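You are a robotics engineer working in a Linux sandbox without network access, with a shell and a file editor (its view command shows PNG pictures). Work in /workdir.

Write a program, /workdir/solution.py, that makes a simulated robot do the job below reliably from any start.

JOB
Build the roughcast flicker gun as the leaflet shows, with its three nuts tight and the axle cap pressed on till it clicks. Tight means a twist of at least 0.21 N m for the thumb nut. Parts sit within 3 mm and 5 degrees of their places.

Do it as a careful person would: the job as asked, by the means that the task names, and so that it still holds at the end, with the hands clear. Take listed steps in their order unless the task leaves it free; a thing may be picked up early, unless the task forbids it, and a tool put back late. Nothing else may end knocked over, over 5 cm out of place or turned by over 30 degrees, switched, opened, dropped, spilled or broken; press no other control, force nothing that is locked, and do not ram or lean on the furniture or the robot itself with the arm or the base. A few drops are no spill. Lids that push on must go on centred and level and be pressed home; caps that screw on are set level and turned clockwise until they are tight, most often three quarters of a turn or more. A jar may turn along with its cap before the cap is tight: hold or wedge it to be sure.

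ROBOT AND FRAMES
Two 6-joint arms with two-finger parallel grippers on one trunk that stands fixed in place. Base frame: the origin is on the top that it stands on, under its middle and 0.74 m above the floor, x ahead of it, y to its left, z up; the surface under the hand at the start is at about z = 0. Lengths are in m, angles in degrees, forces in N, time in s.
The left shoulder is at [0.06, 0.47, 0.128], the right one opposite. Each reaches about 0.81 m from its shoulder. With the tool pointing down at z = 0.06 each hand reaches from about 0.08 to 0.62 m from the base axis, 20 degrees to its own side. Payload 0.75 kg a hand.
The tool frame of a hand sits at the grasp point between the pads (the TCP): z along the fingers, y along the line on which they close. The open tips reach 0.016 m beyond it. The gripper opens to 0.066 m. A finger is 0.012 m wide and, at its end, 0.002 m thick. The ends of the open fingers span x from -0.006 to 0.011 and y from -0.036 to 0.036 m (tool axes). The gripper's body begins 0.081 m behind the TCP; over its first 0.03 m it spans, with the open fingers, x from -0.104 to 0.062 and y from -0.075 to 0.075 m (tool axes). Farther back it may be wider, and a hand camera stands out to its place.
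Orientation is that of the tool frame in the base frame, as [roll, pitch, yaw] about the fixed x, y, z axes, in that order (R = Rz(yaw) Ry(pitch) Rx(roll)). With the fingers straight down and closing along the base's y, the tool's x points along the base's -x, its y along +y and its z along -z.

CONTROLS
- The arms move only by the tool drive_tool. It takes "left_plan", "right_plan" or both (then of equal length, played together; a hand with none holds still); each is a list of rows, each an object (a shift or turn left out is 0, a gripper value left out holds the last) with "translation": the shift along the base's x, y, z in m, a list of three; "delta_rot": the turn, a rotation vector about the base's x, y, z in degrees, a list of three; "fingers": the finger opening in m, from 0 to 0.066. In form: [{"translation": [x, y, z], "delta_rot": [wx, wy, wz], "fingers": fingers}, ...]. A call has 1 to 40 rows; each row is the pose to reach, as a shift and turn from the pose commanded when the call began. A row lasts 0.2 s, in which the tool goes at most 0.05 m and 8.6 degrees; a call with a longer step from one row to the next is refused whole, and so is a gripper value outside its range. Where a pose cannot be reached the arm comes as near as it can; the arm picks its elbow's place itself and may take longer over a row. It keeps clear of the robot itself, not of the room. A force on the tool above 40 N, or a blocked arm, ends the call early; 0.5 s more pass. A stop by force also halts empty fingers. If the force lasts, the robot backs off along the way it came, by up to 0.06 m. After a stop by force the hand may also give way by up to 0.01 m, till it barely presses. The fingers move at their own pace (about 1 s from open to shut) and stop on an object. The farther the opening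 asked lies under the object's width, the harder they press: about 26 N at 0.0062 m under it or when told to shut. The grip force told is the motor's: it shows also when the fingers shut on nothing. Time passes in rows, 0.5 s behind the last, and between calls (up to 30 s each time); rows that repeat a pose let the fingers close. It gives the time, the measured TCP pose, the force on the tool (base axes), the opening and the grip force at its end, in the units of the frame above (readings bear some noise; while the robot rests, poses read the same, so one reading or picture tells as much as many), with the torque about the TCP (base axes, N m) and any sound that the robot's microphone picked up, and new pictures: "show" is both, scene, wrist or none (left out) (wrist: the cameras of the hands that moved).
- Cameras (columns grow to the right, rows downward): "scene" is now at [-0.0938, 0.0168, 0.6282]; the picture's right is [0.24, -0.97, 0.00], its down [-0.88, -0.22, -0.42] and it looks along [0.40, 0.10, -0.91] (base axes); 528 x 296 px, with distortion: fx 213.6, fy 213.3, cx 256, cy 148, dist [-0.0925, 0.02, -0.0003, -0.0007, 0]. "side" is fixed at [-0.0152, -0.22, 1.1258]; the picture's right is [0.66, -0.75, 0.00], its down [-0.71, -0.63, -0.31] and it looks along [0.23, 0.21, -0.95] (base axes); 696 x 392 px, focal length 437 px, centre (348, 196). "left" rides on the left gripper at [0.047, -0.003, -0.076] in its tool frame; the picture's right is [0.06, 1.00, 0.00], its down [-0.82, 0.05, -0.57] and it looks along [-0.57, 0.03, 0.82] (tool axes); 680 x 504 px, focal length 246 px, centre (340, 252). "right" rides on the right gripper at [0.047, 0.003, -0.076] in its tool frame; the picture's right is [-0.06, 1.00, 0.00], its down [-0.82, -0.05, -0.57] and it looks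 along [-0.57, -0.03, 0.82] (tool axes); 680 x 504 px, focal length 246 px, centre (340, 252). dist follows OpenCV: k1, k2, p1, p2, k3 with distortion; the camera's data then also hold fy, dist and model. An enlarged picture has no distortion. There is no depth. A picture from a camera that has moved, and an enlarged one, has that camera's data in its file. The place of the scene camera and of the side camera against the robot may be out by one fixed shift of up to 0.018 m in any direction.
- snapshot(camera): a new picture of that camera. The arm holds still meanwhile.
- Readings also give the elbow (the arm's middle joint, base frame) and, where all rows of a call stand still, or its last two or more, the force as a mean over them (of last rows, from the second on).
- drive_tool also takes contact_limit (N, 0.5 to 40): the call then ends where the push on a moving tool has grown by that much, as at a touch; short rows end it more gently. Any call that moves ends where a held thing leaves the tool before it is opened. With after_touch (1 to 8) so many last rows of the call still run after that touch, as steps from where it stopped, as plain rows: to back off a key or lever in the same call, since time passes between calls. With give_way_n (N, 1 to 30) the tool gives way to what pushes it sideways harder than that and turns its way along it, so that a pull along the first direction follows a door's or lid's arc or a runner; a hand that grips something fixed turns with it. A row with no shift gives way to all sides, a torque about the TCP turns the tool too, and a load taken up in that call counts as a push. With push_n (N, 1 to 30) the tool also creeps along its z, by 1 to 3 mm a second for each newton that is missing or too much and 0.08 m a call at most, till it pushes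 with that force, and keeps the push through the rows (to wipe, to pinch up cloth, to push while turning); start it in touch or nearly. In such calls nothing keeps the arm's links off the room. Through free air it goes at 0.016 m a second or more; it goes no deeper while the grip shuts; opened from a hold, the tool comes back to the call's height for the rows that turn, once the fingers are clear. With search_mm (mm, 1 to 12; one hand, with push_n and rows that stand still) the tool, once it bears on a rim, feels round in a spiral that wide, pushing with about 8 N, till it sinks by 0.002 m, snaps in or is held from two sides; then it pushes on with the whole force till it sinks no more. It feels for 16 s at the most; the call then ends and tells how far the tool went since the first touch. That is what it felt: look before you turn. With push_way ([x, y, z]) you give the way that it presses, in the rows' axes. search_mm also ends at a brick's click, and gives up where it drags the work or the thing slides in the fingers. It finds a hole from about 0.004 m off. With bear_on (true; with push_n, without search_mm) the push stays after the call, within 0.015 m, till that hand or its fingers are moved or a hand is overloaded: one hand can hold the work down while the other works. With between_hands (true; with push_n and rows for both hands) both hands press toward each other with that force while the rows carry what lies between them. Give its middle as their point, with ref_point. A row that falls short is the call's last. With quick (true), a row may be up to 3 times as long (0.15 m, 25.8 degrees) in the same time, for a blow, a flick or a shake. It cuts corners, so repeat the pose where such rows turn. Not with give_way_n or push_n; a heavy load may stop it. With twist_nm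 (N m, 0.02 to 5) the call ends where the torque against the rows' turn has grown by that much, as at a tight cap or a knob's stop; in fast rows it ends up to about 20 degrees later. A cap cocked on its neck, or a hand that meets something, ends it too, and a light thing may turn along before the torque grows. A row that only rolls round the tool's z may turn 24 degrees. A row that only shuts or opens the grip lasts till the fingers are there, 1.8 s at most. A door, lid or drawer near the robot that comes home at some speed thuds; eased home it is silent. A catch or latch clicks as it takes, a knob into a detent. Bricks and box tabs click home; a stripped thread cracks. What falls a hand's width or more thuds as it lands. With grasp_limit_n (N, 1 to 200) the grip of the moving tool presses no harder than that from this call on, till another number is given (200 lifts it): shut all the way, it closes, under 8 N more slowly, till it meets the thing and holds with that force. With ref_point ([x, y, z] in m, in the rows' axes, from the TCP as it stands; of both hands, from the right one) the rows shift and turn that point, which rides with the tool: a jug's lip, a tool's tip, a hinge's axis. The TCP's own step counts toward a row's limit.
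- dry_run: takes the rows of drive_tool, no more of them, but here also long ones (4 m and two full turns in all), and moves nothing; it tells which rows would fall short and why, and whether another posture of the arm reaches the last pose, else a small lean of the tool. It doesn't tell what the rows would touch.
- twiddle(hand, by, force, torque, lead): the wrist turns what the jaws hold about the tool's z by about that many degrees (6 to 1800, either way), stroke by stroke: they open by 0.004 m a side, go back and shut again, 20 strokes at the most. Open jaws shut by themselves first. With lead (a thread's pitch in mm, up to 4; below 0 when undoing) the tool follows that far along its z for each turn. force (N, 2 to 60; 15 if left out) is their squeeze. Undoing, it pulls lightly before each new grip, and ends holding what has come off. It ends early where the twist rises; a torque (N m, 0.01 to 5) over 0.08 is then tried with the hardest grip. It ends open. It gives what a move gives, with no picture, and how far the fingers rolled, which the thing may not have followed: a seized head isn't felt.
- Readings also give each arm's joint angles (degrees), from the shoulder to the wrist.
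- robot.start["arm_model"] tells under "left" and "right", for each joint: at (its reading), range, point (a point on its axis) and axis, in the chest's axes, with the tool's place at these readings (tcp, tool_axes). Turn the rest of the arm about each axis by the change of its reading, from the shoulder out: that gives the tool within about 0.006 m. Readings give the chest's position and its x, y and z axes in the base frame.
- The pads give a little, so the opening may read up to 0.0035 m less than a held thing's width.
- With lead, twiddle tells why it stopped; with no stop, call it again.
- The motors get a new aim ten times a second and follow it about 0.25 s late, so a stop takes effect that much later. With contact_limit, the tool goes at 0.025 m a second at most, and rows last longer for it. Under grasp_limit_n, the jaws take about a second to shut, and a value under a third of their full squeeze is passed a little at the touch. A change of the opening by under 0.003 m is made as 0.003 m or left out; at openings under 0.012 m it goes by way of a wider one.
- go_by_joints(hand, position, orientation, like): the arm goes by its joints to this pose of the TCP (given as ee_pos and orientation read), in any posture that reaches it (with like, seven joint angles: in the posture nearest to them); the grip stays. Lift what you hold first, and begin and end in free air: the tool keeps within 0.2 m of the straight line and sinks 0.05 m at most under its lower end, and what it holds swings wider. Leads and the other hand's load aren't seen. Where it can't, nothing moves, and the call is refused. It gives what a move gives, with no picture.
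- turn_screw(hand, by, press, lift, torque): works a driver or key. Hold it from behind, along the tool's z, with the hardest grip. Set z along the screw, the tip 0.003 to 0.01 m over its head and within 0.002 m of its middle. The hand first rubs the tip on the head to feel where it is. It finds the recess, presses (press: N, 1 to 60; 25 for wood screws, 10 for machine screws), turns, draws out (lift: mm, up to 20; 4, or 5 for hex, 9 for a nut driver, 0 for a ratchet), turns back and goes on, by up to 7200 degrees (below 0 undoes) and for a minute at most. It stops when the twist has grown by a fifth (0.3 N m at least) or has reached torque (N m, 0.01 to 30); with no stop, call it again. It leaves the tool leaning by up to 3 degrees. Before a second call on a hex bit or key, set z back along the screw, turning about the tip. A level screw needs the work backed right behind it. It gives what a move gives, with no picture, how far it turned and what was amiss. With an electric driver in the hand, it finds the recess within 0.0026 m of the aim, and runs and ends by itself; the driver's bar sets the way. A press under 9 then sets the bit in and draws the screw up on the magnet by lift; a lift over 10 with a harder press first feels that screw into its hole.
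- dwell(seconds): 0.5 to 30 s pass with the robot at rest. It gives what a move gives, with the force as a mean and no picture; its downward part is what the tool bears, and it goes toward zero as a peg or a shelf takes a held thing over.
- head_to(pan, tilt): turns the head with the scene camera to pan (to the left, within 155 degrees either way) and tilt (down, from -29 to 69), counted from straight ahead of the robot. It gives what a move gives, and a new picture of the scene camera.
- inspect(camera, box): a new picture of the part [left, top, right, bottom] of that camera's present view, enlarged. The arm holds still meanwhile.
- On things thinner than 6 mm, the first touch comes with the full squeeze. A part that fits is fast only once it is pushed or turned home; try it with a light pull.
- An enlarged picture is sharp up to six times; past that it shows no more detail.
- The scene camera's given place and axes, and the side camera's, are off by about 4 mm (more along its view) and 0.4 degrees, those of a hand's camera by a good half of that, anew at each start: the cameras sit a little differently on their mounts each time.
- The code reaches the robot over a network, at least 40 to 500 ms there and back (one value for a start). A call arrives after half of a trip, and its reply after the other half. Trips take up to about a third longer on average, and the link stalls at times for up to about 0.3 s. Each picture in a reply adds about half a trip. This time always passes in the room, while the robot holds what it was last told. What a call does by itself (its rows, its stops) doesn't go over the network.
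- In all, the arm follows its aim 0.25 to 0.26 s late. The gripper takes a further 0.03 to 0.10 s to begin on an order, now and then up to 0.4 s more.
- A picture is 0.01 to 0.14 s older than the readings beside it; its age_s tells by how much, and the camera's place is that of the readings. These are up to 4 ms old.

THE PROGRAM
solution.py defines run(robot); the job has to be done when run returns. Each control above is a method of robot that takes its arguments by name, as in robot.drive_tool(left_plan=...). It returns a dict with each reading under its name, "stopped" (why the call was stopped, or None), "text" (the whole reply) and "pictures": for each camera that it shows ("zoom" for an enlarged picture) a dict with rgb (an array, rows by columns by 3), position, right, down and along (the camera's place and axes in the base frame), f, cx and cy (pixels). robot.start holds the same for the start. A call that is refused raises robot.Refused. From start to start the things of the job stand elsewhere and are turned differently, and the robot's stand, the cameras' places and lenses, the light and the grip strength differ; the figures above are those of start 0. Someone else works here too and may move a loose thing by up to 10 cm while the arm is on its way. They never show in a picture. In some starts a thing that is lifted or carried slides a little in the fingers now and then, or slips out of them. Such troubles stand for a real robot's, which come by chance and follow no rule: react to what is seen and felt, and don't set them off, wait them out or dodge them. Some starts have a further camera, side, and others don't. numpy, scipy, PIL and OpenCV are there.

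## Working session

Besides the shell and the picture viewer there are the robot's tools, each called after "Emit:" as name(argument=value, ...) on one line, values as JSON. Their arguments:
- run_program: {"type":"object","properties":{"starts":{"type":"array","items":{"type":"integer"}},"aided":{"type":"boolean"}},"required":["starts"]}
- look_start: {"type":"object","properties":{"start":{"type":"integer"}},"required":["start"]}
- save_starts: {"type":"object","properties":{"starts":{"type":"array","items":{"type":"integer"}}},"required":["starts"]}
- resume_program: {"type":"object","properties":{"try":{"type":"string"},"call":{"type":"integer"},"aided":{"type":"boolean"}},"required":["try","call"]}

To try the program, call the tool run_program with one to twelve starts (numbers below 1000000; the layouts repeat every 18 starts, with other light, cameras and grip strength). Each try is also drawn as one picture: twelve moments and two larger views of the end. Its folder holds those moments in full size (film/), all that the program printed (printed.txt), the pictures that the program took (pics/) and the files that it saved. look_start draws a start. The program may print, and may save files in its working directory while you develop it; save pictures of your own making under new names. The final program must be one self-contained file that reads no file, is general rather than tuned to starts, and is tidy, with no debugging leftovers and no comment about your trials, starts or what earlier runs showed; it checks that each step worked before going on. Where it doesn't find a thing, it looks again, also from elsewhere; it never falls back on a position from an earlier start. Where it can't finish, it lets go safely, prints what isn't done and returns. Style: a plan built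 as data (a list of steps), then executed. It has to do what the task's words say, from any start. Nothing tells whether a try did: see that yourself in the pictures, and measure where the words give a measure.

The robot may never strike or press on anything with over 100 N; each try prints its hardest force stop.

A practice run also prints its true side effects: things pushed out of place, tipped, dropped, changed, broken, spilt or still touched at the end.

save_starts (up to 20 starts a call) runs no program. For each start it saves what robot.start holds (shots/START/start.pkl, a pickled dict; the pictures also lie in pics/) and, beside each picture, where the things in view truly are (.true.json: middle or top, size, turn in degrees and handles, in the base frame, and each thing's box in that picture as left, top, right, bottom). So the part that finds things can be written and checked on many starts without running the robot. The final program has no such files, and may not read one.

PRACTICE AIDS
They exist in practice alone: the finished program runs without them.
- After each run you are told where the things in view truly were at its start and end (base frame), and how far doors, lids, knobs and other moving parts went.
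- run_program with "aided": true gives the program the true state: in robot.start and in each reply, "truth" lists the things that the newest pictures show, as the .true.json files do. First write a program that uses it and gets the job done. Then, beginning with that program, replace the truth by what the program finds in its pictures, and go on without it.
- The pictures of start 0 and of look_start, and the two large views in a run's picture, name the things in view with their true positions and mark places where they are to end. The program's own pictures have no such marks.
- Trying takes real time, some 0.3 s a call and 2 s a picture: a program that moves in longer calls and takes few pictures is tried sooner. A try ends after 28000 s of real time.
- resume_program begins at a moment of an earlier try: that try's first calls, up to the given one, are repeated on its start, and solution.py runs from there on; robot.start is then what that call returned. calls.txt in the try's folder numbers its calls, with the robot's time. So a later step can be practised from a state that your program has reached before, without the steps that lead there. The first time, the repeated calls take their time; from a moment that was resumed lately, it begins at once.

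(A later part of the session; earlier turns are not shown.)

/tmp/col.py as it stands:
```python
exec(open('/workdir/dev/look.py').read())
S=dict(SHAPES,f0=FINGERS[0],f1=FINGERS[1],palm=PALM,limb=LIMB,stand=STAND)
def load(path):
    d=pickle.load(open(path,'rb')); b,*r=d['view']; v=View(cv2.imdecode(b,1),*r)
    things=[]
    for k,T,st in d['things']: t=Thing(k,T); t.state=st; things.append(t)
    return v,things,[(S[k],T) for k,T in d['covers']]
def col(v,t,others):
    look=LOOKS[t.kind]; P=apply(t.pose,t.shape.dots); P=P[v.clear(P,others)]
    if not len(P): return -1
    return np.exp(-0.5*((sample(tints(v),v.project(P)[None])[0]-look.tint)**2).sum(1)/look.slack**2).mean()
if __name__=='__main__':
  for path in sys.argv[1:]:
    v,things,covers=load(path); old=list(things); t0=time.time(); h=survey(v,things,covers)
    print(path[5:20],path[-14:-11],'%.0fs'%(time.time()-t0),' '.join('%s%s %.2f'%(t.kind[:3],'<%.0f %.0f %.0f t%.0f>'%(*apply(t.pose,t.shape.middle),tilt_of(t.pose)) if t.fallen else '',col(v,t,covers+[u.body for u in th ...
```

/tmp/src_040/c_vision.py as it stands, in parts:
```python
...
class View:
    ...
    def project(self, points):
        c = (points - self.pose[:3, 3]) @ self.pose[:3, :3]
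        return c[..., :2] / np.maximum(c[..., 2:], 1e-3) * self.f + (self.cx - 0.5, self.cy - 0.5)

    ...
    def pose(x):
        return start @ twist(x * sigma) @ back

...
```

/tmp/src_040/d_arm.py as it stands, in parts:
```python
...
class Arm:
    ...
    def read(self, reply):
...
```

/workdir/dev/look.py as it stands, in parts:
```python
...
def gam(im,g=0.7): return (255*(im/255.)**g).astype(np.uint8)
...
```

Emit:
run_program(starts=[71,72,73,74,75,76,79,81,82,84,85,86], aided=true)

```text
start 71: the program ran to its end; ended at 2403 s after 1295 calls; force stops 0; side effects: none; picture: runs/042_start71/film.png
truly, at the start (base frame, m): flicker gun frame middle [0.34, 0.039, 0.085], turned -93.0 degrees; square shaft middle [0.315, 0.46, 0.092], turned -90.0 degrees; spring comb wheel middle [0.262, 0.257, 0.009], turned -91.0 degrees; nylon spacer middle [0.191, -0.186, 0.006], turned -14.0 degrees; spring comb wheel middle [0.215, 0.454, 0.009], turned -163.0 degrees; nylon spacer middle [0.168, -0.381, 0.006], turned 103.0 degrees; spring comb wheel middle [0.292, -0.138, 0.009], turned -98.0 degrees; nylon spacer middle [0.398, -0.151, 0.006], turned 125.0 degrees; spring comb wheel middle [0.265, -0.27, 0.009], turned -90.0 degrees; flicker bar middle [0.38, 0.46, 0.07], turned -90.0 degrees; wooden carrying handle middle [0.341, 0.534, 0.056], turned -57.0 degrees; curved hood middle [0.538, -0.419, 0.056], turned -106.0 degrees; upper side plate middle [0.433, 0.284, 0.013], turned -92.0 degrees; crank middle [0.478, 0.076, 0.025], turned -98.0 degrees; thumb nut middle [0.111, 0.025, 0.007], turned -159.0 degrees; thumb nut middle [0.142, 0.187, 0.007], turned -18.0 degrees
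truly, at the end (base frame, m): flicker gun frame middle [0.338, 0.038, 0.085], turned -93.0 degrees; square shaft middle [0.334, 0.033, 0.082], turned 87.0 degrees; spring comb wheel middle [0.334, 0.033, 0.016], turned -93.0 degrees; nylon spacer middle [0.334, 0.033, 0.061], turned -122.0 degrees; spring comb wheel middle [0.334, 0.034, 0.106], turned -93.0 degrees; nylon spacer middle [0.334, 0.033, 0.091], turned -95.0 degrees; spring comb wheel middle [0.334, 0.034, 0.046], turned -93.0 degrees; nylon spacer middle [0.333, 0.033, 0.031], turned 111.0 degrees; spring comb wheel middle [0.334, 0.033, 0.076], turned 177.0 degrees; flicker bar middle [0.343, -0.026, 0.06], turned -168.0 degrees; wooden carrying handle middle [0.413, 0.114, 0.06], turned 153.0 degrees; curved hood middle [0.332, 0.023, 0.06], turned -93.0 degrees; upper side plate middle [0.339, 0.039, 0.13], turned -93.0 degrees; crank middle [0.333, 0.001, 0.167], turned -93.0 degrees; thumb nut middle [0.404, 0.01, 0.128], turned -124.0 degrees; thumb nut middle [0.413, 0.114, 0.128], turned -75.0 degrees
square shaft: the shaft is not on its seat
square shaft: the left hand lost what it held
square shaft: the shaft is not where it was
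square shaft: the shaft is not where it was
square shaft: there is no way to take it
square shaft: the shaft is not where it was
first spacer: the spacer is not on its seat
upper plate: the plate is not on its seat
axle cap: the cap is not on its seat
DONE
wall 5527 cpu 1816 calls 1295

start 72: the program ran to its end; ended at 1537 s after 1011 calls; force stops 0; side effects: none; picture: runs/042_start72/film.png
truly, at the start (base frame, m): flicker gun frame middle [0.3, 0.055, 0.085], turned -80.0 degrees; square shaft middle [0.265, 0.46, 0.092], turned -90.0 degrees; spring comb wheel middle [0.014, 0.123, 0.009], turned -3.0 degrees; nylon spacer middle [0.026, -0.197, 0.006], turned 177.0 degrees; spring comb wheel middle [0.18, 0.32, 0.009], turned -14.0 degrees; nylon spacer middle [0.353, -0.371, 0.006], turned 126.0 degrees; spring comb wheel middle [0.115, -0.074, 0.009], turned 174.0 degrees; nylon spacer middle [0.609, -0.384, 0.006], turned 81.0 degrees; spring comb wheel middle [0.219, -0.25, 0.009], turned -98.0 degrees; flicker bar middle [0.33, 0.46, 0.07], turned -90.0 degrees; wooden carrying handle middle [0.378, 0.436, 0.07], turned 104.0 degrees; curved hood middle [0.379, -0.23, 0.056], turned -90.0 degrees; upper side plate middle [0.38, 0.294, 0.013], turned -94.0 degrees; crank middle [0.439, 0.008, 0.025], turned -86.0 degrees; thumb nut middle [0.146, 0.095, 0.007], turned 65.0 degrees; thumb nut middle [0.236, -0.146, 0.007], turned -145.0 degrees
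truly, at the end (base frame, m): flicker gun frame middle [0.301, 0.058, 0.085], turned -80.0 degrees; square shaft middle [0.298, 0.052, 0.082], turned -173.0 degrees; spring comb wheel middle [0.298, 0.052, 0.046], turned 7.0 degrees; nylon spacer middle [0.298, 0.053, 0.091], turned 50.0 degrees; spring comb wheel middle [0.299, 0.052, 0.106], turned -174.0 degrees; nylon spacer middle [0.299, 0.052, 0.061], turned 52.0 degrees; spring comb wheel middle [0.299, 0.052, 0.016], turned -174.0 degrees; nylon spacer middle [0.299, 0.053, 0.031], turned 126.0 degrees; spring comb wheel middle [0.298, 0.053, 0.076], turned -83.0 degrees; flicker bar middle [0.32, -0.004, 0.06], turned -156.0 degrees; wooden carrying handle middle [0.358, 0.149, 0.06], turned 62.0 degrees; curved hood middle [0.298, 0.041, 0.06], turned -80.0 degrees; upper side plate middle [0.302, 0.058, 0.13], turned -81.0 degrees; crank middle [0.302, 0.02, 0.167], turned -83.0 degrees; thumb nut middle [0.358, 0.148, 0.128], turned 106.0 degrees; thumb nut middle [0.239, -0.039, 0.128], turned -164.0 degrees
square shaft: the shaft is not on its seat
first spacer: the spacer is not on its seat
upper plate: the plate is not on its seat
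axle cap: the cap hangs above its seat
DONE
wall 2567 cpu 346 calls 1011

start 73: the program ran to its end; ended at 1806 s after 1065 calls; force stops 0; side effects: none; picture: runs/042_start73/film.png
truly, at the start (base frame, m): flicker gun frame middle [0.363, 0.04, 0.085], turned -88.0 degrees; square shaft middle [0.315, 0.46, 0.092], turned -90.0 degrees; spring comb wheel middle [0.258, 0.217, 0.009], turned -96.0 degrees; nylon spacer middle [0.124, -0.203, 0.006], turned 155.0 degrees; spring comb wheel middle [0.246, 0.35, 0.009], turned 165.0 degrees; nylon spacer middle [0.429, -0.234, 0.006], turned 82.0 degrees; spring comb wheel middle [0.185, -0.096, 0.009], turned -103.0 degrees; nylon spacer middle [0.39, -0.335, 0.006], turned -120.0 degrees; spring comb wheel middle [0.257, -0.243, 0.009], turned 72.0 degrees; flicker bar middle [0.38, 0.46, 0.07], turned -90.0 degrees; wooden carrying handle middle [0.356, 0.526, 0.056], turned 104.0 degrees; curved hood middle [0.544, -0.375, 0.056], turned -94.0 degrees; upper side plate middle [0.423, 0.304, 0.013], turned -90.0 degrees; crank middle [0.489, 0.078, 0.025], turned -93.0 degrees; thumb nut middle [0.151, 0.197, 0.007], turned -74.0 degrees; thumb nut middle [0.221, 0.07, 0.007], turned 148.0 degrees
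truly, at the end (base frame, m): flicker gun frame middle [0.362, 0.052, 0.085], turned -81.0 degrees; square shaft middle [0.359, 0.046, 0.082], turned -171.0 degrees; spring comb wheel middle [0.359, 0.046, 0.046], turned -81.0 degrees; nylon spacer middle [0.359, 0.046, 0.031], turned -171.0 degrees; spring comb wheel middle [0.359, 0.047, 0.076], turned -171.0 degrees; nylon spacer middle [0.359, 0.046, 0.061], turned 103.0 degrees; spring comb wheel middle [0.359, 0.046, 0.016], turned -81.0 degrees; nylon spacer middle [0.359, 0.047, 0.091], turned -95.0 degrees; spring comb wheel middle [0.358, 0.046, 0.106], turned 99.0 degrees; flicker bar middle [0.381, -0.01, 0.06], turned -156.0 degrees; wooden carrying handle middle [0.419, 0.143, 0.06], turned -12.0 degrees; curved hood middle [0.359, 0.037, 0.06], turned -81.0 degrees; upper side plate middle [0.362, 0.052, 0.13], turned -81.0 degrees; crank middle [0.363, 0.014, 0.167], turned -81.0 degrees; thumb nut middle [0.419, 0.142, 0.128], turned -37.0 degrees; thumb nut middle [0.432, 0.039, 0.128], turned 150.0 degrees
third wheel: the left hand lost what it held
handle: the handle is not on its seat
hood: the hood is not seen in the hand
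set on the first nut: the nut is not on its seat
tighten the second nut: the nut slid out of the fingers
axle cap: the cap hangs above its seat
axle cap: the cap has moved
DONE
wall 2992 cpu 455 calls 1065

start 74: the program ran to its end; ended at 1896 s after 1041 calls; force stops 0; side effects: none; picture: runs/042_start74/film.png
truly, at the start (base frame, m): flicker gun frame middle [0.342, 0.035, 0.085], turned -88.0 degrees; square shaft middle [0.315, 0.46, 0.092], turned -90.0 degrees; spring comb wheel middle [0.318, 0.218, 0.009], turned -99.0 degrees; nylon spacer middle [0.101, -0.015, 0.006], turned 160.0 degrees; spring comb wheel middle [0.184, 0.29, 0.009], turned -104.0 degrees; nylon spacer middle [0.072, -0.26, 0.006], turned 67.0 degrees; spring comb wheel middle [0.244, -0.142, 0.009], turned -93.0 degrees; nylon spacer middle [0.47, -0.435, 0.006], turned -68.0 degrees; spring comb wheel middle [0.268, -0.323, 0.009], turned -88.0 degrees; flicker bar middle [0.38, 0.46, 0.07], turned -90.0 degrees; wooden carrying handle middle [0.427, 0.54, 0.056], turned -144.0 degrees; curved hood middle [0.423, -0.281, 0.056], turned -84.0 degrees; upper side plate middle [0.558, 0.365, 0.013], turned -105.0 degrees; crank middle [0.481, 0.072, 0.025], turned -83.0 degrees; thumb nut middle [0.112, 0.144, 0.007], turned 163.0 degrees; thumb nut middle [0.12, 0.085, 0.007], turned 92.0 degrees
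truly, at the end (base frame, m): flicker gun frame middle [0.341, 0.038, 0.085], turned -86.0 degrees; square shaft middle [0.337, 0.032, 0.082], turned -176.0 degrees; spring comb wheel middle [0.337, 0.032, 0.016], turned -86.0 degrees; nylon spacer middle [0.338, 0.032, 0.091], turned 19.0 degrees; spring comb wheel middle [0.337, 0.033, 0.046], turned 4.0 degrees; nylon spacer middle [0.338, 0.032, 0.061], turned 137.0 degrees; spring comb wheel middle [0.337, 0.032, 0.076], turned -177.0 degrees; nylon spacer middle [0.337, 0.032, 0.031], turned 22.0 degrees; flicker bar middle [0.354, -0.026, 0.06], turned 133.0 degrees; wooden carrying handle middle [0.406, 0.122, 0.06], turned 72.0 degrees; curved hood middle [0.338, 0.021, 0.06], turned -86.0 degrees; upper side plate middle [0.341, 0.038, 0.13], turned -85.0 degrees; crank middle [0.34, 0.0, 0.167], turned -86.0 degrees; thumb nut middle [0.406, 0.122, 0.128], turned 171.0 degrees; thumb nut middle [0.41, 0.018, 0.128], turned 53.0 degrees; thumb nut middle [0.27, -0.054, 0.128], turned -26.0 degrees
first wheel: the wheel is not on its seat
flicker bar: the bar is not on its seat
flicker bar: the bar has moved
set on the first nut: the nut is not on its seat
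set on the third nut: the right hand lost what it held
set on the third nut: the nut has moved
DONE
wall 3063 cpu 450 calls 1041

start 75: the program ran to its end; ended at 1502 s after 994 calls; force stops 0; side effects: none; picture: runs/042_start75/film.png
truly, at the start (base frame, m): flicker gun frame middle [0.342, 0.025, 0.085], turned -85.0 degrees; square shaft middle [0.315, 0.46, 0.092], turned -90.0 degrees; spring comb wheel middle [0.258, 0.214, 0.009], turned -94.0 degrees; nylon spacer middle [0.131, -0.364, 0.006], turned -49.0 degrees; spring comb wheel middle [0.226, 0.354, 0.009], turned -82.0 degrees; nylon spacer middle [0.291, -0.444, 0.006], turned -7.0 degrees; spring comb wheel middle [0.157, -0.123, 0.009], turned -13.0 degrees; nylon spacer middle [0.569, -0.319, 0.006], turned -82.0 degrees; spring comb wheel middle [0.174, -0.258, 0.009], turned 95.0 degrees; flicker bar middle [0.38, 0.46, 0.07], turned -90.0 degrees; wooden carrying handle middle [0.373, 0.503, 0.056], turned -58.0 degrees; curved hood middle [0.398, -0.268, 0.056], turned 76.0 degrees; upper side plate middle [0.439, 0.29, 0.013], turned -90.0 degrees; crank middle [0.492, 0.026, 0.025], turned -98.0 degrees; thumb nut middle [0.173, 0.082, 0.007], turned -8.0 degrees; thumb nut middle [0.163, 0.176, 0.007], turned 97.0 degrees
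truly, at the end (base frame, m): flicker gun frame middle [0.34, 0.025, 0.085], turned -84.0 degrees; square shaft middle [0.337, 0.019, 0.082], turned -173.0 degrees; spring comb wheel middle [0.337, 0.02, 0.016], turned -83.0 degrees; nylon spacer middle [0.337, 0.02, 0.061], turned 170.0 degrees; spring comb wheel middle [0.337, 0.019, 0.076], turned -85.0 degrees; nylon spacer middle [0.336, 0.019, 0.031], turned -56.0 degrees; spring comb wheel middle [0.337, 0.019, 0.046], turned 6.0 degrees; nylon spacer middle [0.337, 0.02, 0.091], turned -34.0 degrees; spring comb wheel middle [0.336, 0.019, 0.106], turned 96.0 degrees; flicker bar middle [0.355, -0.038, 0.06], turned -160.0 degrees; wooden carrying handle middle [0.402, 0.111, 0.06], turned 164.0 degrees; curved hood middle [0.337, 0.008, 0.06], turned -84.0 degrees; upper side plate middle [0.339, 0.025, 0.13], turned -84.0 degrees; crank middle [0.341, -0.013, 0.167], turned -84.0 degrees; thumb nut middle [0.403, 0.111, 0.128], turned 42.0 degrees; thumb nut middle [0.409, 0.007, 0.128], turned -36.0 degrees
handle: the handle is not on its seat
hood: the hood is not seen in the hand
upper plate: the plate is not where it was
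set on the first nut: the nut is not on its seat
DONE
wall 2645 cpu 376 calls 994

start 76: the program ran to its end; ended at 1502 s after 957 calls; force stops 0; side effects: none; picture: runs/042_start76/film.png
truly, at the start (base frame, m): flicker gun frame middle [0.343, 0.041, 0.085], turned -93.0 degrees; square shaft middle [0.315, 0.46, 0.092], turned -90.0 degrees; spring comb wheel middle [0.265, 0.22, 0.009], turned -90.0 degrees; nylon spacer middle [0.285, -0.311, 0.006], turned -5.0 degrees; spring comb wheel middle [0.204, 0.359, 0.009], turned -31.0 degrees; nylon spacer middle [0.429, -0.371, 0.006], turned 31.0 degrees; spring comb wheel middle [0.245, -0.151, 0.009], turned -87.0 degrees; nylon spacer middle [0.603, -0.286, 0.006], turned -96.0 degrees; spring comb wheel middle [0.172, -0.273, 0.009], turned 86.0 degrees; flicker bar middle [0.38, 0.46, 0.07], turned -90.0 degrees; wooden carrying handle middle [0.573, 0.292, 0.056], turned 170.0 degrees; curved hood middle [0.425, -0.237, 0.056], turned -86.0 degrees; upper side plate middle [0.439, 0.291, 0.013], turned -90.0 degrees; crank middle [0.485, -0.055, 0.025], turned -95.0 degrees; thumb nut middle [0.176, 0.094, 0.007], turned 1.0 degrees; thumb nut middle [0.155, 0.037, 0.007], turned -144.0 degrees
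truly, at the end (base frame, m): flicker gun frame middle [0.343, 0.043, 0.085], turned -93.0 degrees; square shaft middle [0.339, 0.038, 0.082], turned 179.0 degrees; spring comb wheel middle [0.339, 0.038, 0.016], turned -91.0 degrees; spring comb wheel middle [0.339, 0.038, 0.106], turned 177.0 degrees; nylon spacer middle [0.34, 0.037, 0.031], turned -46.0 degrees; spring comb wheel middle [0.34, 0.038, 0.046], turned -92.0 degrees; nylon spacer middle [0.339, 0.039, 0.091], turned -47.0 degrees; spring comb wheel middle [0.34, 0.038, 0.076], turned 88.0 degrees; flicker bar middle [0.349, -0.022, 0.06], turned -168.0 degrees; wooden carrying handle middle [0.418, 0.119, 0.06], turned 138.0 degrees; curved hood middle [0.337, 0.028, 0.06], turned -93.0 degrees; upper side plate middle [0.343, 0.043, 0.13], turned -93.0 degrees; crank middle [0.339, 0.006, 0.167], turned -91.0 degrees; thumb nut middle [0.418, 0.119, 0.128], turned -22.0 degrees; thumb nut middle [0.262, -0.039, 0.128], turned -150.0 degrees; thumb nut middle [0.409, 0.015, 0.128], turned 94.0 degrees
third spacer: the hand does not get to the spacer
third spacer: the hand does not get to the spacer
hood: the hood is not seen in the hand
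set on the first nut: the nut is not on its seat
axle cap: the cap is not on its seat
DONE
wall 2710 cpu 397 calls 957

start 79: the program ran to its end; ended at 3496 s after 1138 calls; force stops 0; side effects: none; picture: runs/042_start79/film.png
truly, at the start (base frame, m): flicker gun frame middle [0.277, 0.042, 0.085], turned -93.0 degrees; square shaft middle [0.265, 0.46, 0.092], turned -90.0 degrees; spring comb wheel middle [0.209, 0.224, 0.009], turned -86.0 degrees; nylon spacer middle [0.091, -0.14, 0.006], turned -39.0 degrees; spring comb wheel middle [0.191, 0.351, 0.009], turned -171.0 degrees; nylon spacer middle [0.277, -0.383, 0.006], turned 128.0 degrees; spring comb wheel middle [0.215, -0.14, 0.009], turned -90.0 degrees; nylon spacer middle [0.378, -0.488, 0.006], turned 69.0 degrees; spring comb wheel middle [0.176, -0.273, 0.009], turned 169.0 degrees; flicker bar middle [0.33, 0.46, 0.07], turned -90.0 degrees; wooden carrying handle middle [0.193, 0.442, 0.056], turned -49.0 degrees; curved hood middle [0.365, -0.222, 0.056], turned -91.0 degrees; upper side plate middle [0.383, 0.278, 0.013], turned -92.0 degrees; crank middle [0.438, 0.01, 0.025], turned -93.0 degrees; thumb nut middle [0.109, -0.026, 0.007], turned 151.0 degrees; thumb nut middle [0.011, -0.11, 0.007], turned 110.0 degrees
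truly, at the end (base frame, m): flicker gun frame middle [0.277, 0.042, 0.085], turned -93.0 degrees; square shaft middle [0.273, 0.037, 0.082], turned 178.0 degrees; spring comb wheel middle [0.273, 0.037, 0.016], turned -92.0 degrees; nylon spacer middle [0.273, 0.037, 0.031], turned -17.0 degrees; spring comb wheel middle [0.273, 0.037, 0.106], turned 88.0 degrees; nylon spacer middle [0.273, 0.037, 0.091], turned 177.0 degrees; spring comb wheel middle [0.273, 0.037, 0.046], turned -92.0 degrees; nylon spacer middle [0.273, 0.037, 0.061], turned 148.0 degrees; spring comb wheel middle [0.273, 0.037, 0.076], turned 178.0 degrees; flicker bar middle [0.282, -0.022, 0.06], turned -173.0 degrees; wooden carrying handle middle [0.352, 0.118, 0.06], turned 109.0 degrees; curved hood middle [0.234, -0.128, 0.067], turned -149.0 degrees; upper side plate middle [0.383, 0.278, 0.013], turned -92.0 degrees; crank middle [0.438, 0.01, 0.025], turned -93.0 degrees; thumb nut middle [0.109, -0.026, 0.007], turned 151.0 degrees; thumb nut middle [0.011, -0.11, 0.007], turned 110.0 degrees
handle: the handle is not on its seat
hood: the hood is not seen in the hand
  return _methods._mean(a, axis=axis, dtype=dtype,
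  ret = um.true_divide(
hood: no hood is to be seen
hood: no hood is to be seen
hood: no hood is to be seen
hood: no hood is to be seen
hood: no hood is to be seen
hood: no hood is to be seen
hood: no hood is to be seen
step 17 Trouble('it failed 8 times')
wall 6180 cpu 2862 calls 1138

start 81: the program ran to its end; ended at 2045 s after 1105 calls; force stops 0; side effects: none; picture: runs/042_start81/film.png
truly, at the start (base frame, m): flicker gun frame middle [0.345, 0.144, 0.085], turned -85.0 degrees; square shaft middle [0.315, 0.56, 0.092], turned -90.0 degrees; spring comb wheel middle [0.258, 0.332, 0.009], turned -92.0 degrees; nylon spacer middle [0.433, -0.265, 0.006], turned -2.0 degrees; spring comb wheel middle [0.258, 0.465, 0.009], turned -93.0 degrees; nylon spacer middle [0.605, -0.253, 0.006], turned 57.0 degrees; spring comb wheel middle [0.149, 0.064, 0.009], turned -94.0 degrees; nylon spacer middle [0.172, -0.121, 0.006], turned -101.0 degrees; spring comb wheel middle [0.164, -0.289, 0.009], turned 73.0 degrees; flicker bar middle [0.38, 0.56, 0.07], turned -90.0 degrees; wooden carrying handle middle [0.285, 0.635, 0.056], turned -37.0 degrees; curved hood middle [0.429, -0.13, 0.056], turned -90.0 degrees; upper side plate middle [0.431, 0.408, 0.013], turned -90.0 degrees; crank middle [0.489, 0.045, 0.025], turned -83.0 degrees; thumb nut middle [0.117, 0.261, 0.007], turned -132.0 degrees; thumb nut middle [0.262, -0.08, 0.007], turned -136.0 degrees
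truly, at the end (base frame, m): flicker gun frame middle [0.346, 0.145, 0.085], turned -85.0 degrees; square shaft middle [0.342, 0.14, 0.082], turned -175.0 degrees; spring comb wheel middle [0.343, 0.14, 0.046], turned -85.0 degrees; nylon spacer middle [0.342, 0.14, 0.061], turned 80.0 degrees; spring comb wheel middle [0.343, 0.14, 0.076], turned -175.0 degrees; nylon spacer middle [0.343, 0.14, 0.091], turned 126.0 degrees; spring comb wheel middle [0.342, 0.14, 0.016], turned -85.0 degrees; nylon spacer middle [0.342, 0.14, 0.031], turned -100.0 degrees; spring comb wheel middle [0.343, 0.14, 0.106], turned 95.0 degrees; flicker bar middle [0.36, 0.082, 0.06], turned -169.0 degrees; wooden carrying handle middle [0.41, 0.231, 0.06], turned -122.0 degrees; curved hood middle [0.342, 0.13, 0.06], turned -85.0 degrees; upper side plate middle [0.347, 0.146, 0.13], turned -85.0 degrees; crank middle [0.345, 0.108, 0.168], turned -85.0 degrees; thumb nut middle [0.276, 0.054, 0.128], turned -144.0 degrees; thumb nut middle [0.41, 0.231, 0.128], turned -116.0 degrees
handle: the handle is not on its seat
hood: the hood is not where it was
hood: the left hand lost what it held
set on the first nut: the nut is not on its seat
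set on the first nut: the nut has moved
axle cap: the cap is not where it was
DONE
wall 3285 cpu 547 calls 1105

start 82: the program ran to its end; ended at 1743 s after 1020 calls; force stops 0; side effects: none; picture: runs/042_start82/film.png
truly, at the start (base frame, m): flicker gun frame middle [0.311, 0.033, 0.085], turned -86.0 degrees; square shaft middle [0.315, 0.46, 0.092], turned -90.0 degrees; spring comb wheel middle [0.226, 0.223, 0.009], turned -95.0 degrees; nylon spacer middle [0.108, -0.222, 0.006], turned 8.0 degrees; spring comb wheel middle [0.183, 0.358, 0.009], turned 103.0 degrees; nylon spacer middle [0.149, -0.106, 0.006], turned 123.0 degrees; spring comb wheel middle [0.266, -0.161, 0.009], turned -90.0 degrees; nylon spacer middle [0.353, -0.478, 0.006], turned -54.0 degrees; spring comb wheel middle [0.243, -0.338, 0.009], turned -165.0 degrees; flicker bar middle [0.38, 0.46, 0.07], turned -90.0 degrees; wooden carrying handle middle [0.382, 0.519, 0.056], turned 67.0 degrees; curved hood middle [0.431, -0.21, 0.056], turned -88.0 degrees; upper side plate middle [0.607, 0.36, 0.013], turned -180.0 degrees; crank middle [0.457, 0.196, 0.025], turned -21.0 degrees; thumb nut middle [0.177, -0.021, 0.007], turned 141.0 degrees; thumb nut middle [0.15, 0.107, 0.007], turned -137.0 degrees
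truly, at the end (base frame, m): flicker gun frame middle [0.307, 0.03, 0.085], turned -85.0 degrees; square shaft middle [0.304, 0.024, 0.082], turned -175.0 degrees; spring comb wheel middle [0.304, 0.024, 0.016], turned -85.0 degrees; nylon spacer middle [0.304, 0.024, 0.091], turned -101.0 degrees; spring comb wheel middle [0.305, 0.024, 0.106], turned -175.0 degrees; nylon spacer middle [0.304, 0.025, 0.031], turned 125.0 degrees; spring comb wheel middle [0.304, 0.025, 0.046], turned -85.0 degrees; nylon spacer middle [0.304, 0.024, 0.061], turned -54.0 degrees; spring comb wheel middle [0.305, 0.024, 0.076], turned -174.0 degrees; flicker bar middle [0.321, -0.034, 0.06], turned 150.0 degrees; wooden carrying handle middle [0.372, 0.116, 0.06], turned 71.0 degrees; curved hood middle [0.304, 0.014, 0.06], turned -85.0 degrees; upper side plate middle [0.307, 0.03, 0.13], turned -85.0 degrees; crank middle [0.307, -0.007, 0.167], turned -85.0 degrees; thumb nut middle [0.376, 0.011, 0.128], turned 87.0 degrees; thumb nut middle [0.238, -0.062, 0.128], turned -152.0 degrees
first wheel: the wheel is not on its seat
flicker bar: the bar is not on its seat
set on the first nut: the nut is not on its seat
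crank: the crank is not on its seat
DONE
wall 2768 cpu 376 calls 1020

start 84: the program ran to its end; ended at 1636 s after 1018 calls; force stops 0; side effects: none; picture: runs/042_start84/film.png
truly, at the start (base frame, m): flicker gun frame middle [0.319, 0.144, 0.085], turned -97.0 degrees; square shaft middle [0.315, 0.56, 0.092], turned -90.0 degrees; spring comb wheel middle [0.265, 0.32, 0.009], turned -90.0 degrees; nylon spacer middle [0.463, -0.229, 0.006], turned -23.0 degrees; spring comb wheel middle [0.248, 0.457, 0.009], turned -90.0 degrees; nylon spacer middle [0.29, -0.251, 0.006], turned -108.0 degrees; spring comb wheel middle [0.249, -0.047, 0.009], turned -86.0 degrees; nylon spacer middle [0.215, -0.28, 0.006], turned 101.0 degrees; spring comb wheel middle [0.191, -0.181, 0.009], turned -108.0 degrees; flicker bar middle [0.38, 0.56, 0.07], turned -90.0 degrees; wooden carrying handle middle [0.236, 0.559, 0.056], turned 120.0 degrees; curved hood middle [0.42, -0.105, 0.056], turned -84.0 degrees; upper side plate middle [0.426, 0.374, 0.013], turned -93.0 degrees; crank middle [0.473, 0.092, 0.025], turned -80.0 degrees; thumb nut middle [0.122, 0.089, 0.007], turned 20.0 degrees; thumb nut middle [0.148, -0.037, 0.007], turned 73.0 degrees
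truly, at the end (base frame, m): flicker gun frame middle [0.319, 0.146, 0.085], turned -97.0 degrees; square shaft middle [0.314, 0.141, 0.082], turned 173.0 degrees; spring comb wheel middle [0.314, 0.141, 0.016], turned -97.0 degrees; nylon spacer middle [0.314, 0.141, 0.031], turned 8.0 degrees; spring comb wheel middle [0.314, 0.141, 0.076], turned -98.0 degrees; nylon spacer middle [0.314, 0.142, 0.091], turned -174.0 degrees; spring comb wheel middle [0.314, 0.141, 0.046], turned -96.0 degrees; nylon spacer middle [0.314, 0.141, 0.061], turned 141.0 degrees; spring comb wheel middle [0.314, 0.141, 0.106], turned -97.0 degrees; flicker bar middle [0.319, 0.081, 0.06], turned 135.0 degrees; wooden carrying handle middle [0.4, 0.216, 0.06], turned 51.0 degrees; curved hood middle [0.312, 0.131, 0.06], turned -97.0 degrees; upper side plate middle [0.318, 0.147, 0.13], turned -97.0 degrees; crank middle [0.311, 0.109, 0.167], turned -97.0 degrees; thumb nut middle [0.232, 0.071, 0.128], turned 15.0 degrees; thumb nut middle [0.383, 0.113, 0.128], turned 71.0 degrees
first wheel: the wheel is not on its seat
third spacer: the spacer is not where it was
flicker bar: the bar is not on its seat
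set on the first nut: the nut is not on its seat
DONE
wall 2853 cpu 418 calls 1018

start 85: the program ran to its end; ended at 2094 s after 1160 calls; force stops 0; side effects: none; picture: runs/042_start85/film.png
truly, at the start (base frame, m): flicker gun frame middle [0.372, 0.039, 0.085], turned -83.0 degrees; square shaft middle [0.315, 0.46, 0.092], turned -90.0 degrees; spring comb wheel middle [0.265, 0.22, 0.009], turned -90.0 degrees; nylon spacer middle [0.425, -0.336, 0.006], turned -157.0 degrees; spring comb wheel middle [0.144, 0.31, 0.009], turned 93.0 degrees; nylon spacer middle [0.283, -0.45, 0.006], turned 89.0 degrees; spring comb wheel middle [0.254, -0.165, 0.009], turned -97.0 degrees; nylon spacer middle [0.395, -0.448, 0.006], turned 103.0 degrees; spring comb wheel middle [0.143, -0.313, 0.009], turned 176.0 degrees; flicker bar middle [0.38, 0.46, 0.07], turned -90.0 degrees; wooden carrying handle middle [0.471, 0.542, 0.029], turned -2.0 degrees; curved hood middle [0.429, -0.206, 0.056], turned -87.0 degrees; upper side plate middle [0.424, 0.296, 0.013], turned -92.0 degrees; crank middle [0.584, 0.277, 0.025], turned 142.0 degrees; thumb nut middle [0.229, 0.036, 0.007], turned -89.0 degrees; thumb nut middle [0.141, 0.011, 0.007], turned 33.0 degrees
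truly, at the end (base frame, m): flicker gun frame middle [0.373, 0.041, 0.085], turned -82.0 degrees; square shaft middle [0.37, 0.035, 0.082], turned -172.0 degrees; spring comb wheel middle [0.37, 0.035, 0.016], turned -82.0 degrees; nylon spacer middle [0.37, 0.035, 0.031], turned 114.0 degrees; spring comb wheel middle [0.371, 0.034, 0.076], turned -82.0 degrees; nylon spacer middle [0.37, 0.036, 0.091], turned 142.0 degrees; spring comb wheel middle [0.37, 0.035, 0.046], turned -82.0 degrees; nylon spacer middle [0.37, 0.034, 0.061], turned 22.0 degrees; spring comb wheel middle [0.37, 0.034, 0.106], turned -82.0 degrees; flicker bar middle [0.39, -0.021, 0.06], turned -157.0 degrees; wooden carrying handle middle [0.433, 0.129, 0.06], turned 155.0 degrees; curved hood middle [0.37, 0.024, 0.06], turned -82.0 degrees; upper side plate middle [0.373, 0.042, 0.13], turned -82.0 degrees; crank middle [0.375, 0.003, 0.167], turned -81.0 degrees; thumb nut middle [0.443, 0.026, 0.128], turned -138.0 degrees; thumb nut middle [0.432, 0.13, 0.128], turned -37.0 degrees
handle: the handle has moved
handle: the handle is not where it was
hood: the hood is not seen in the hand
set on the first nut: the nut is not on its seat
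set on the second nut: the nut has moved
axle cap: the cap is not on its seat
axle cap: the cap has moved
DONE
wall 3448 cpu 584 calls 1160

start 86: the program ran to its end; ended at 1745 s after 1032 calls; force stops 0; side effects: none; picture: runs/042_start86/film.png
truly, at the start (base frame, m): flicker gun frame middle [0.354, 0.034, 0.085], turned -92.0 degrees; square shaft middle [0.315, 0.46, 0.092], turned -90.0 degrees; spring comb wheel middle [0.272, 0.214, 0.009], turned -83.0 degrees; nylon spacer middle [0.413, -0.371, 0.006], turned 134.0 degrees; spring comb wheel middle [0.137, 0.195, 0.009], turned 96.0 degrees; nylon spacer middle [0.335, -0.336, 0.006], turned -168.0 degrees; spring comb wheel middle [0.265, -0.139, 0.009], turned -93.0 degrees; nylon spacer middle [0.485, -0.468, 0.006], turned -172.0 degrees; spring comb wheel middle [0.142, -0.293, 0.009], turned 130.0 degrees; flicker bar middle [0.38, 0.46, 0.07], turned -90.0 degrees; wooden carrying handle middle [0.478, 0.449, 0.07], turned 80.0 degrees; curved hood middle [0.423, -0.195, 0.056], turned -87.0 degrees; upper side plate middle [0.439, 0.291, 0.013], turned -90.0 degrees; crank middle [0.491, 0.049, 0.025], turned -89.0 degrees; thumb nut middle [0.189, -0.05, 0.007], turned -9.0 degrees; thumb nut middle [0.284, 0.331, 0.007], turned 108.0 degrees
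truly, at the end (base frame, m): flicker gun frame middle [0.354, 0.035, 0.085], turned -92.0 degrees; square shaft middle [0.349, 0.03, 0.082], turned 179.0 degrees; spring comb wheel middle [0.35, 0.03, 0.016], turned -92.0 degrees; nylon spacer middle [0.35, 0.029, 0.061], turned 176.0 degrees; spring comb wheel middle [0.349, 0.03, 0.046], turned 89.0 degrees; nylon spacer middle [0.35, 0.03, 0.091], turned 115.0 degrees; spring comb wheel middle [0.349, 0.03, 0.076], turned -92.0 degrees; nylon spacer middle [0.35, 0.03, 0.031], turned -151.0 degrees; spring comb wheel middle [0.35, 0.03, 0.106], turned -2.0 degrees; flicker bar middle [0.36, -0.03, 0.06], turned -167.0 degrees; wooden carrying handle middle [0.428, 0.111, 0.06], turned 65.0 degrees; curved hood middle [0.348, 0.019, 0.06], turned -92.0 degrees; upper side plate middle [0.355, 0.034, 0.13], turned -92.0 degrees; crank middle [0.348, -0.002, 0.167], turned -92.0 degrees; thumb nut middle [0.42, 0.007, 0.128], turned -57.0 degrees; thumb nut middle [0.428, 0.111, 0.128], turned 142.0 degrees
square shaft: the shaft is not on its seat
first spacer: the spacer is not on its seat
handle: the handle has moved
upper plate: the plate is not on its seat
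upper plate: there is no way to take it
axle cap: the cap is not on its seat
DONE
wall 3737 cpu 682 calls 1032
```

```bash
cd /workdir; grep "TROUBLE\|survey\|search\|detour\|==\|sight.*shaft" runs/042_start71/trace.txt | sed -n '4,60p' | sed -E 's/ +/ /g; s/\[ /[/g' | grep -v "survey.*gone new missing" | cut -c1-150 | head -36; echo; grep -A9 "== third spacer" runs/042_start76/trace.txt | sed -E 's/ +/ /g; s/\[ /[/g' | grep "==\|grip\|detour" | cut -c1-150; python3 - <<'E'
import cv2,glob
fs=sorted(glob.glob('/workdir/runs/042_start79/film/*'))
print(fs[-4:])
exec(open('/tmp/col.py').read().split("if __name__")[0])
ps=sorted(glob.glob('/workdir/runs/042_start79/sights/*_survey.pkl'))
for p in ps[2:4]:
    v,things,covers=load(p); print(p,v.pose[:3,3])
v,things,covers=load(ps[2]); u=v.project(np.array([234,-128,67.])).astype(int)
cv2.imwrite('/tmp/m.png',cv2.resize(gam(v.rgb)[u[1]-170:u[1]+170,u[0]-220:u[0]+220],None,fx=1.5,fy=1.5)[...,::-1])
E
```

```text
82 164s sight#3 shaft <310.0 461.3 63.5 y-0.5 t1.2> d [1.6 0.1 -0.6 -0.1 -0.8 -0.1] m 0.75/0.65 seen 0.97
83 164s TROUBLE (test drop) shaft 2 25
88 174s sight#5 shaft <331.0 34.2 5.7 y-93.1 t0.6> d [0.6 -0.2 1.7 -0.6 0.2 0. ] m 0.31/0.14 seen 0.39
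106 180s survey#7 gone new (shaft <346.2 397.3 11.4 y-15.3 t91.0>) missing [] {}
106 180s TROUBLE square shaft the shaft is not on its seat
123 180s detour shaft 22.15 (left 8.77 <200.0 120.0 0.0 y-3.2 t0.0>)
126 234s sight#10 shaft <344.4 394.5 6.8 y-11.6 t88.4> d [4.9 -2.5 -1.3 -0.5 -2.6 3.1] m 0.77/0.76 seen 0.65
131 241s sight#11 shaft <343.1 395.7 55.6 y-12.0 t88.5> d [0. 0.4 -1.1 0.4 -0.2 0. ] m 0.78/0.78 seen 0.51
132 253s TROUBLE square shaft the left hand lost what it held
175 337s survey#16 gone new (shaft <276.2 431.3 26.0 y38.2 t91.6>) missing [] {}
175 337s search shaft left <341.5 239.3 214.3 y9.2 t169.9>
175 337s detour shaft 9.63 (left 5.81 <200.0 120.0 0.0 y176.8 t0.0>)
178 366s sight#17 shaft <278.3 432.8 29.8 y36.9 t92.4> d [-2.3 3.5 2. 0.9 0.4 -0.9] m 0.44/0.13 seen 0.60
178 366s TROUBLE square shaft the shaft is not where it was
220 449s survey#22 gone new (shaft <420.6 478.7 72.1 y176.2 t110.2>) missing [] {}
220 449s search shaft left <260.9 480.0 215.2 y1.2 t169.7>
220 449s detour shaft 50.98 (left 11.45 <200.0 120.0 0.0 y-3.2 t0.0>)
224 484s sight#23 shaft <422.0 475.5 67.1 y170.7 t108.7> d [5. 3.4 0.4 1.3 -1.4 -3.7] m 0.43/0.27 seen 0.86
224 484s TROUBLE square shaft the shaft is not where it was
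266 567s search shaft left <261.2 479.3 213.6 y3.1 t169.6>
272 601s survey#29 gone new (shaft <276.9 494.0 34.1 y3.2 t100.0>) missing [] {}
272 601s search shaft left <341.9 480.6 216.5 y3.2 t169.8>
272 601s detour shaft inf None
278 636s search shaft left <261.0 479.4 215.3 y4.4 t170.2>
284 670s search shaft left <341.7 479.7 215.2 y1.1 t169.8>
291 709s search shaft right <500.1 -481.0 215.8 y47.2 t154.8>
298 750s search shaft left <340.0 1.0 213.2 y-56.2 t170.1>
305 791s search shaft right <582.2 -320.1 215.0 y65.6 t155.0>
312 833s survey#35 gone (spacer <186.4 -185.6 0.0 y0.0 t0.0>) new (shaft <459.8 74.5 17.0 y151.3 t92.3>) missing ['spacer'] {}
312 833s search shaft left <581.8 240.2 214.9 y-72.0 t155.2>
312 833s TROUBLE square shaft there is no way to take it
312 833s detour shaft 10.54 (left 5.40 <200.0 120.0 0.0 y176.8 t0.0>)
315 861s sight#36 shaft <457.2 67.6 10.4 y146.4 t90.2> d [7. 7. -1. 3.2 -2.2 -1.6] m 0.90/0.90 seen 0.47
321 868s sight#37 shaft <455.5 72.1 53.5 y147.2 t89.5> d [3.6 0.3 -0.5 -0.6 -0.8 -0. ] m 0.89/0.61 seen 0.38
323 877s sight#38 shaft <202.2 119.8 27.8 y176.9 t0.6> d [0.6 0.2 1.4 0.1 -1.2 0. ] m 0.79/0.79 seen 0.39
328 884s sight#39 shaft <198.2 115.6 0.6 y176.8 t0.4> d [1.6 4.5 0.6 -0.3 0.3 0. ] m 0.33/0.26 seen 0.23

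231 419s == third spacer right 1.46 <603.5 -288.8 -0.0 y0.0 t0.0> <-1.4 -0.4 20.6 y15.0 t160.0> 135 0.00
238 449s at grip [5.3 -1.78 0.47] [-6.97 0.88 -1.61 0.26 -0.12 0.19]
252 455s == third spacer right 2.68 <603.4 -288.4 0.9 y-5.5 t0.1> <-1.2 -0.7 20.6 y30.0 t160.0> 120 0.00
259 475s at grip [5.91 -0.95 0.71] [-6.41 -0.85 -1.04 0.11 -0.25 0.26]
273 481s == third spacer right 3.19 <603.3 -288.6 0.9 y-5.5 t0.1> <-1.4 -0.4 20.6 y15.0 t160.0> 135 0.00
280 498s at grip [2.87 -0.76 1.34] [-4.44 0.44 -1.27 0. 0.09 0.39]
['/workdir/runs/042_start79/film/08_1787s.png', '/workdir/runs/042_start79/film/09_2229s.png', '/workdir/runs/042_start79/film/10_2835s.png', '/workdir/runs/042_start79/film/11_3496s.png']
/workdir/runs/042_start79/sights/057_survey.pkl [-76.15  13.29 634.12]
/workdir/runs/042_start79/sights/081_survey.pkl [-76.15  13.29 634.12]
```

View /tmp/m.png

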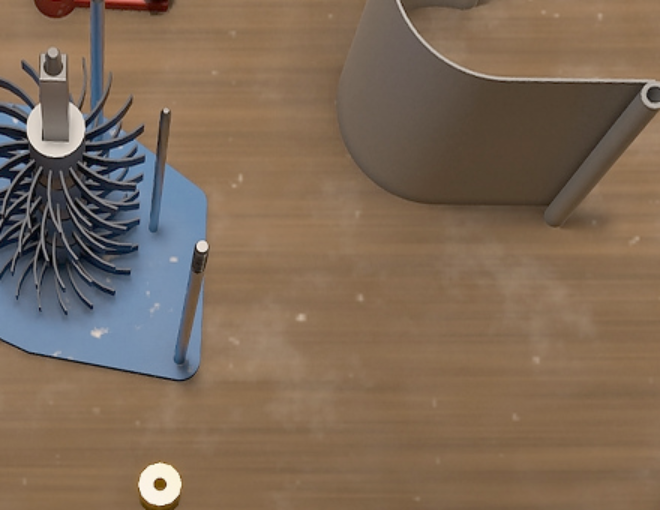

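```bash
cd /workdir; python3 - <<'E'
import cv2,glob,re
exec(open('/tmp/col.py').read().split("if __name__")[0])
v,things,covers=load('/workdir/runs/042_start79/sights/081_survey.pkl'); u=v.project(np.array([234,-128,67.])).astype(int)
cv2.imwrite('/tmp/m.png',cv2.resize(gam(v.rgb)[u[1]-170:u[1]+170,u[0]-220:u[0]+220],None,fx=1.3,fy=1.3)[...,::-1])
rows=[]
for f in sorted(glob.glob('/workdir/runs/0[34][0289]_start*/trace.txt')):
    for l in open(f):
        if ' at grip ' in l:
            rows.append([float(x) for x in re.findall(r'-?\d+\.\d*',l.split('at grip')[1])][:6])
r=np.array(rows); c=(abs(r[:,[0,2]])>2.5).any(1)
print(len(r),c.sum()); print('first',np.percentile(norm(r[c,:3],axis=1),[50,90,99]),'after',np.percentile(norm(r[c,3:],axis=1),[50,75,90,99]))
print(r[c&(norm(r[:,3:],axis=1)>4)].round(1))
E
grep -A4 "test drop) hood" runs/042_start79/trace.txt | cut -c1-150; python3 - <<'E'
import pickle
s,log=pickle.load(open('/workdir/runs/042_start79/log.pkl','rb'))
for n,tag,kw,r,t in log[::-1]:
    h=[x for x in r.get('truth') or [] if 'hood' in x['name']]
    if h: print({k:v for k,v in h[0].items() if k not in('box',)}); break
E
```

```text
897 41
first [4.34 6.39 7.18] after [3.42 5.46 5.78 6.94]
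[[ 3.7 -0.7  1.7 -4.  -0.2 -0.5]
 [ 3.  -2.3  3.  -1.   5.  -3.1]
 [ 2.7  0.1  4.5  1.2  0.1  5.7]
 [ 2.6 -0.8  2.2 -1.9 -2.9 -4.3]
 [ 3.  -4.4 -1.  -4.   3.9 -0.3]
 [ 5.4 -3.5  0.2 -4.6  3.1  0.3]
 [ 5.1 -0.1  0.8 -5.5 -0.1 -0.5]
 [-2.5 -0.1 -2.5  3.8 -0.9  2.2]
 [ 5.5  0.1  5.1 -4.7  1.1 -3.8]
 [ 1.5 -2.2  5.8 -3.9  1.2 -3.7]
 [ 3.5  0.9  2.5 -3.9 -1.2 -1.8]
 [ 5.3 -1.8  0.5 -7.   0.9 -1.6]
 [ 5.9 -1.   0.7 -6.4 -0.8 -1. ]
 [ 2.9 -0.8  1.3 -4.4  0.4 -1.3]
 [ 2.9 -0.4  1.2 -5.2 -1.  -2.1]
 [ 1.3  0.6 -4.5  1.3  0.4 -4.4]]
402 738s TROUBLE (test drop) hood 4 22
406 748s sight#77 hood <295.8 68.3 224.6 y-60.5 t28.6> d [-34.2  18.9  30.8   7.9  27.6  30.7] m 0.21/0.18 seen 0.43
406 748s TROUBLE hood the hood is not seen in the hand
411 769s sight#78 hood <183.8 -199.9 26.6 y-95.6 t21.0> d [  1.1 -16.5  -2.2 -21.1  -1.2  -3. ] m 0.25/0.09 seen 0.54
418 780s sight#79 hood <196.3 -201.0 -2.2 y-91.2 t0.7> d [ 1.2 -3.7 -2.2 -0.7 -0.2  1.3] m 0.15/0.06 seen 0.58
{'name': 'curved hood', 'centre': [0.234, -0.128, 0.067], 'size': [0.155, 0.159, 0.113], 'yaw': -149.0, 'tilt': 90, 'foot_top_z': [-0.024, 0.159]}
```

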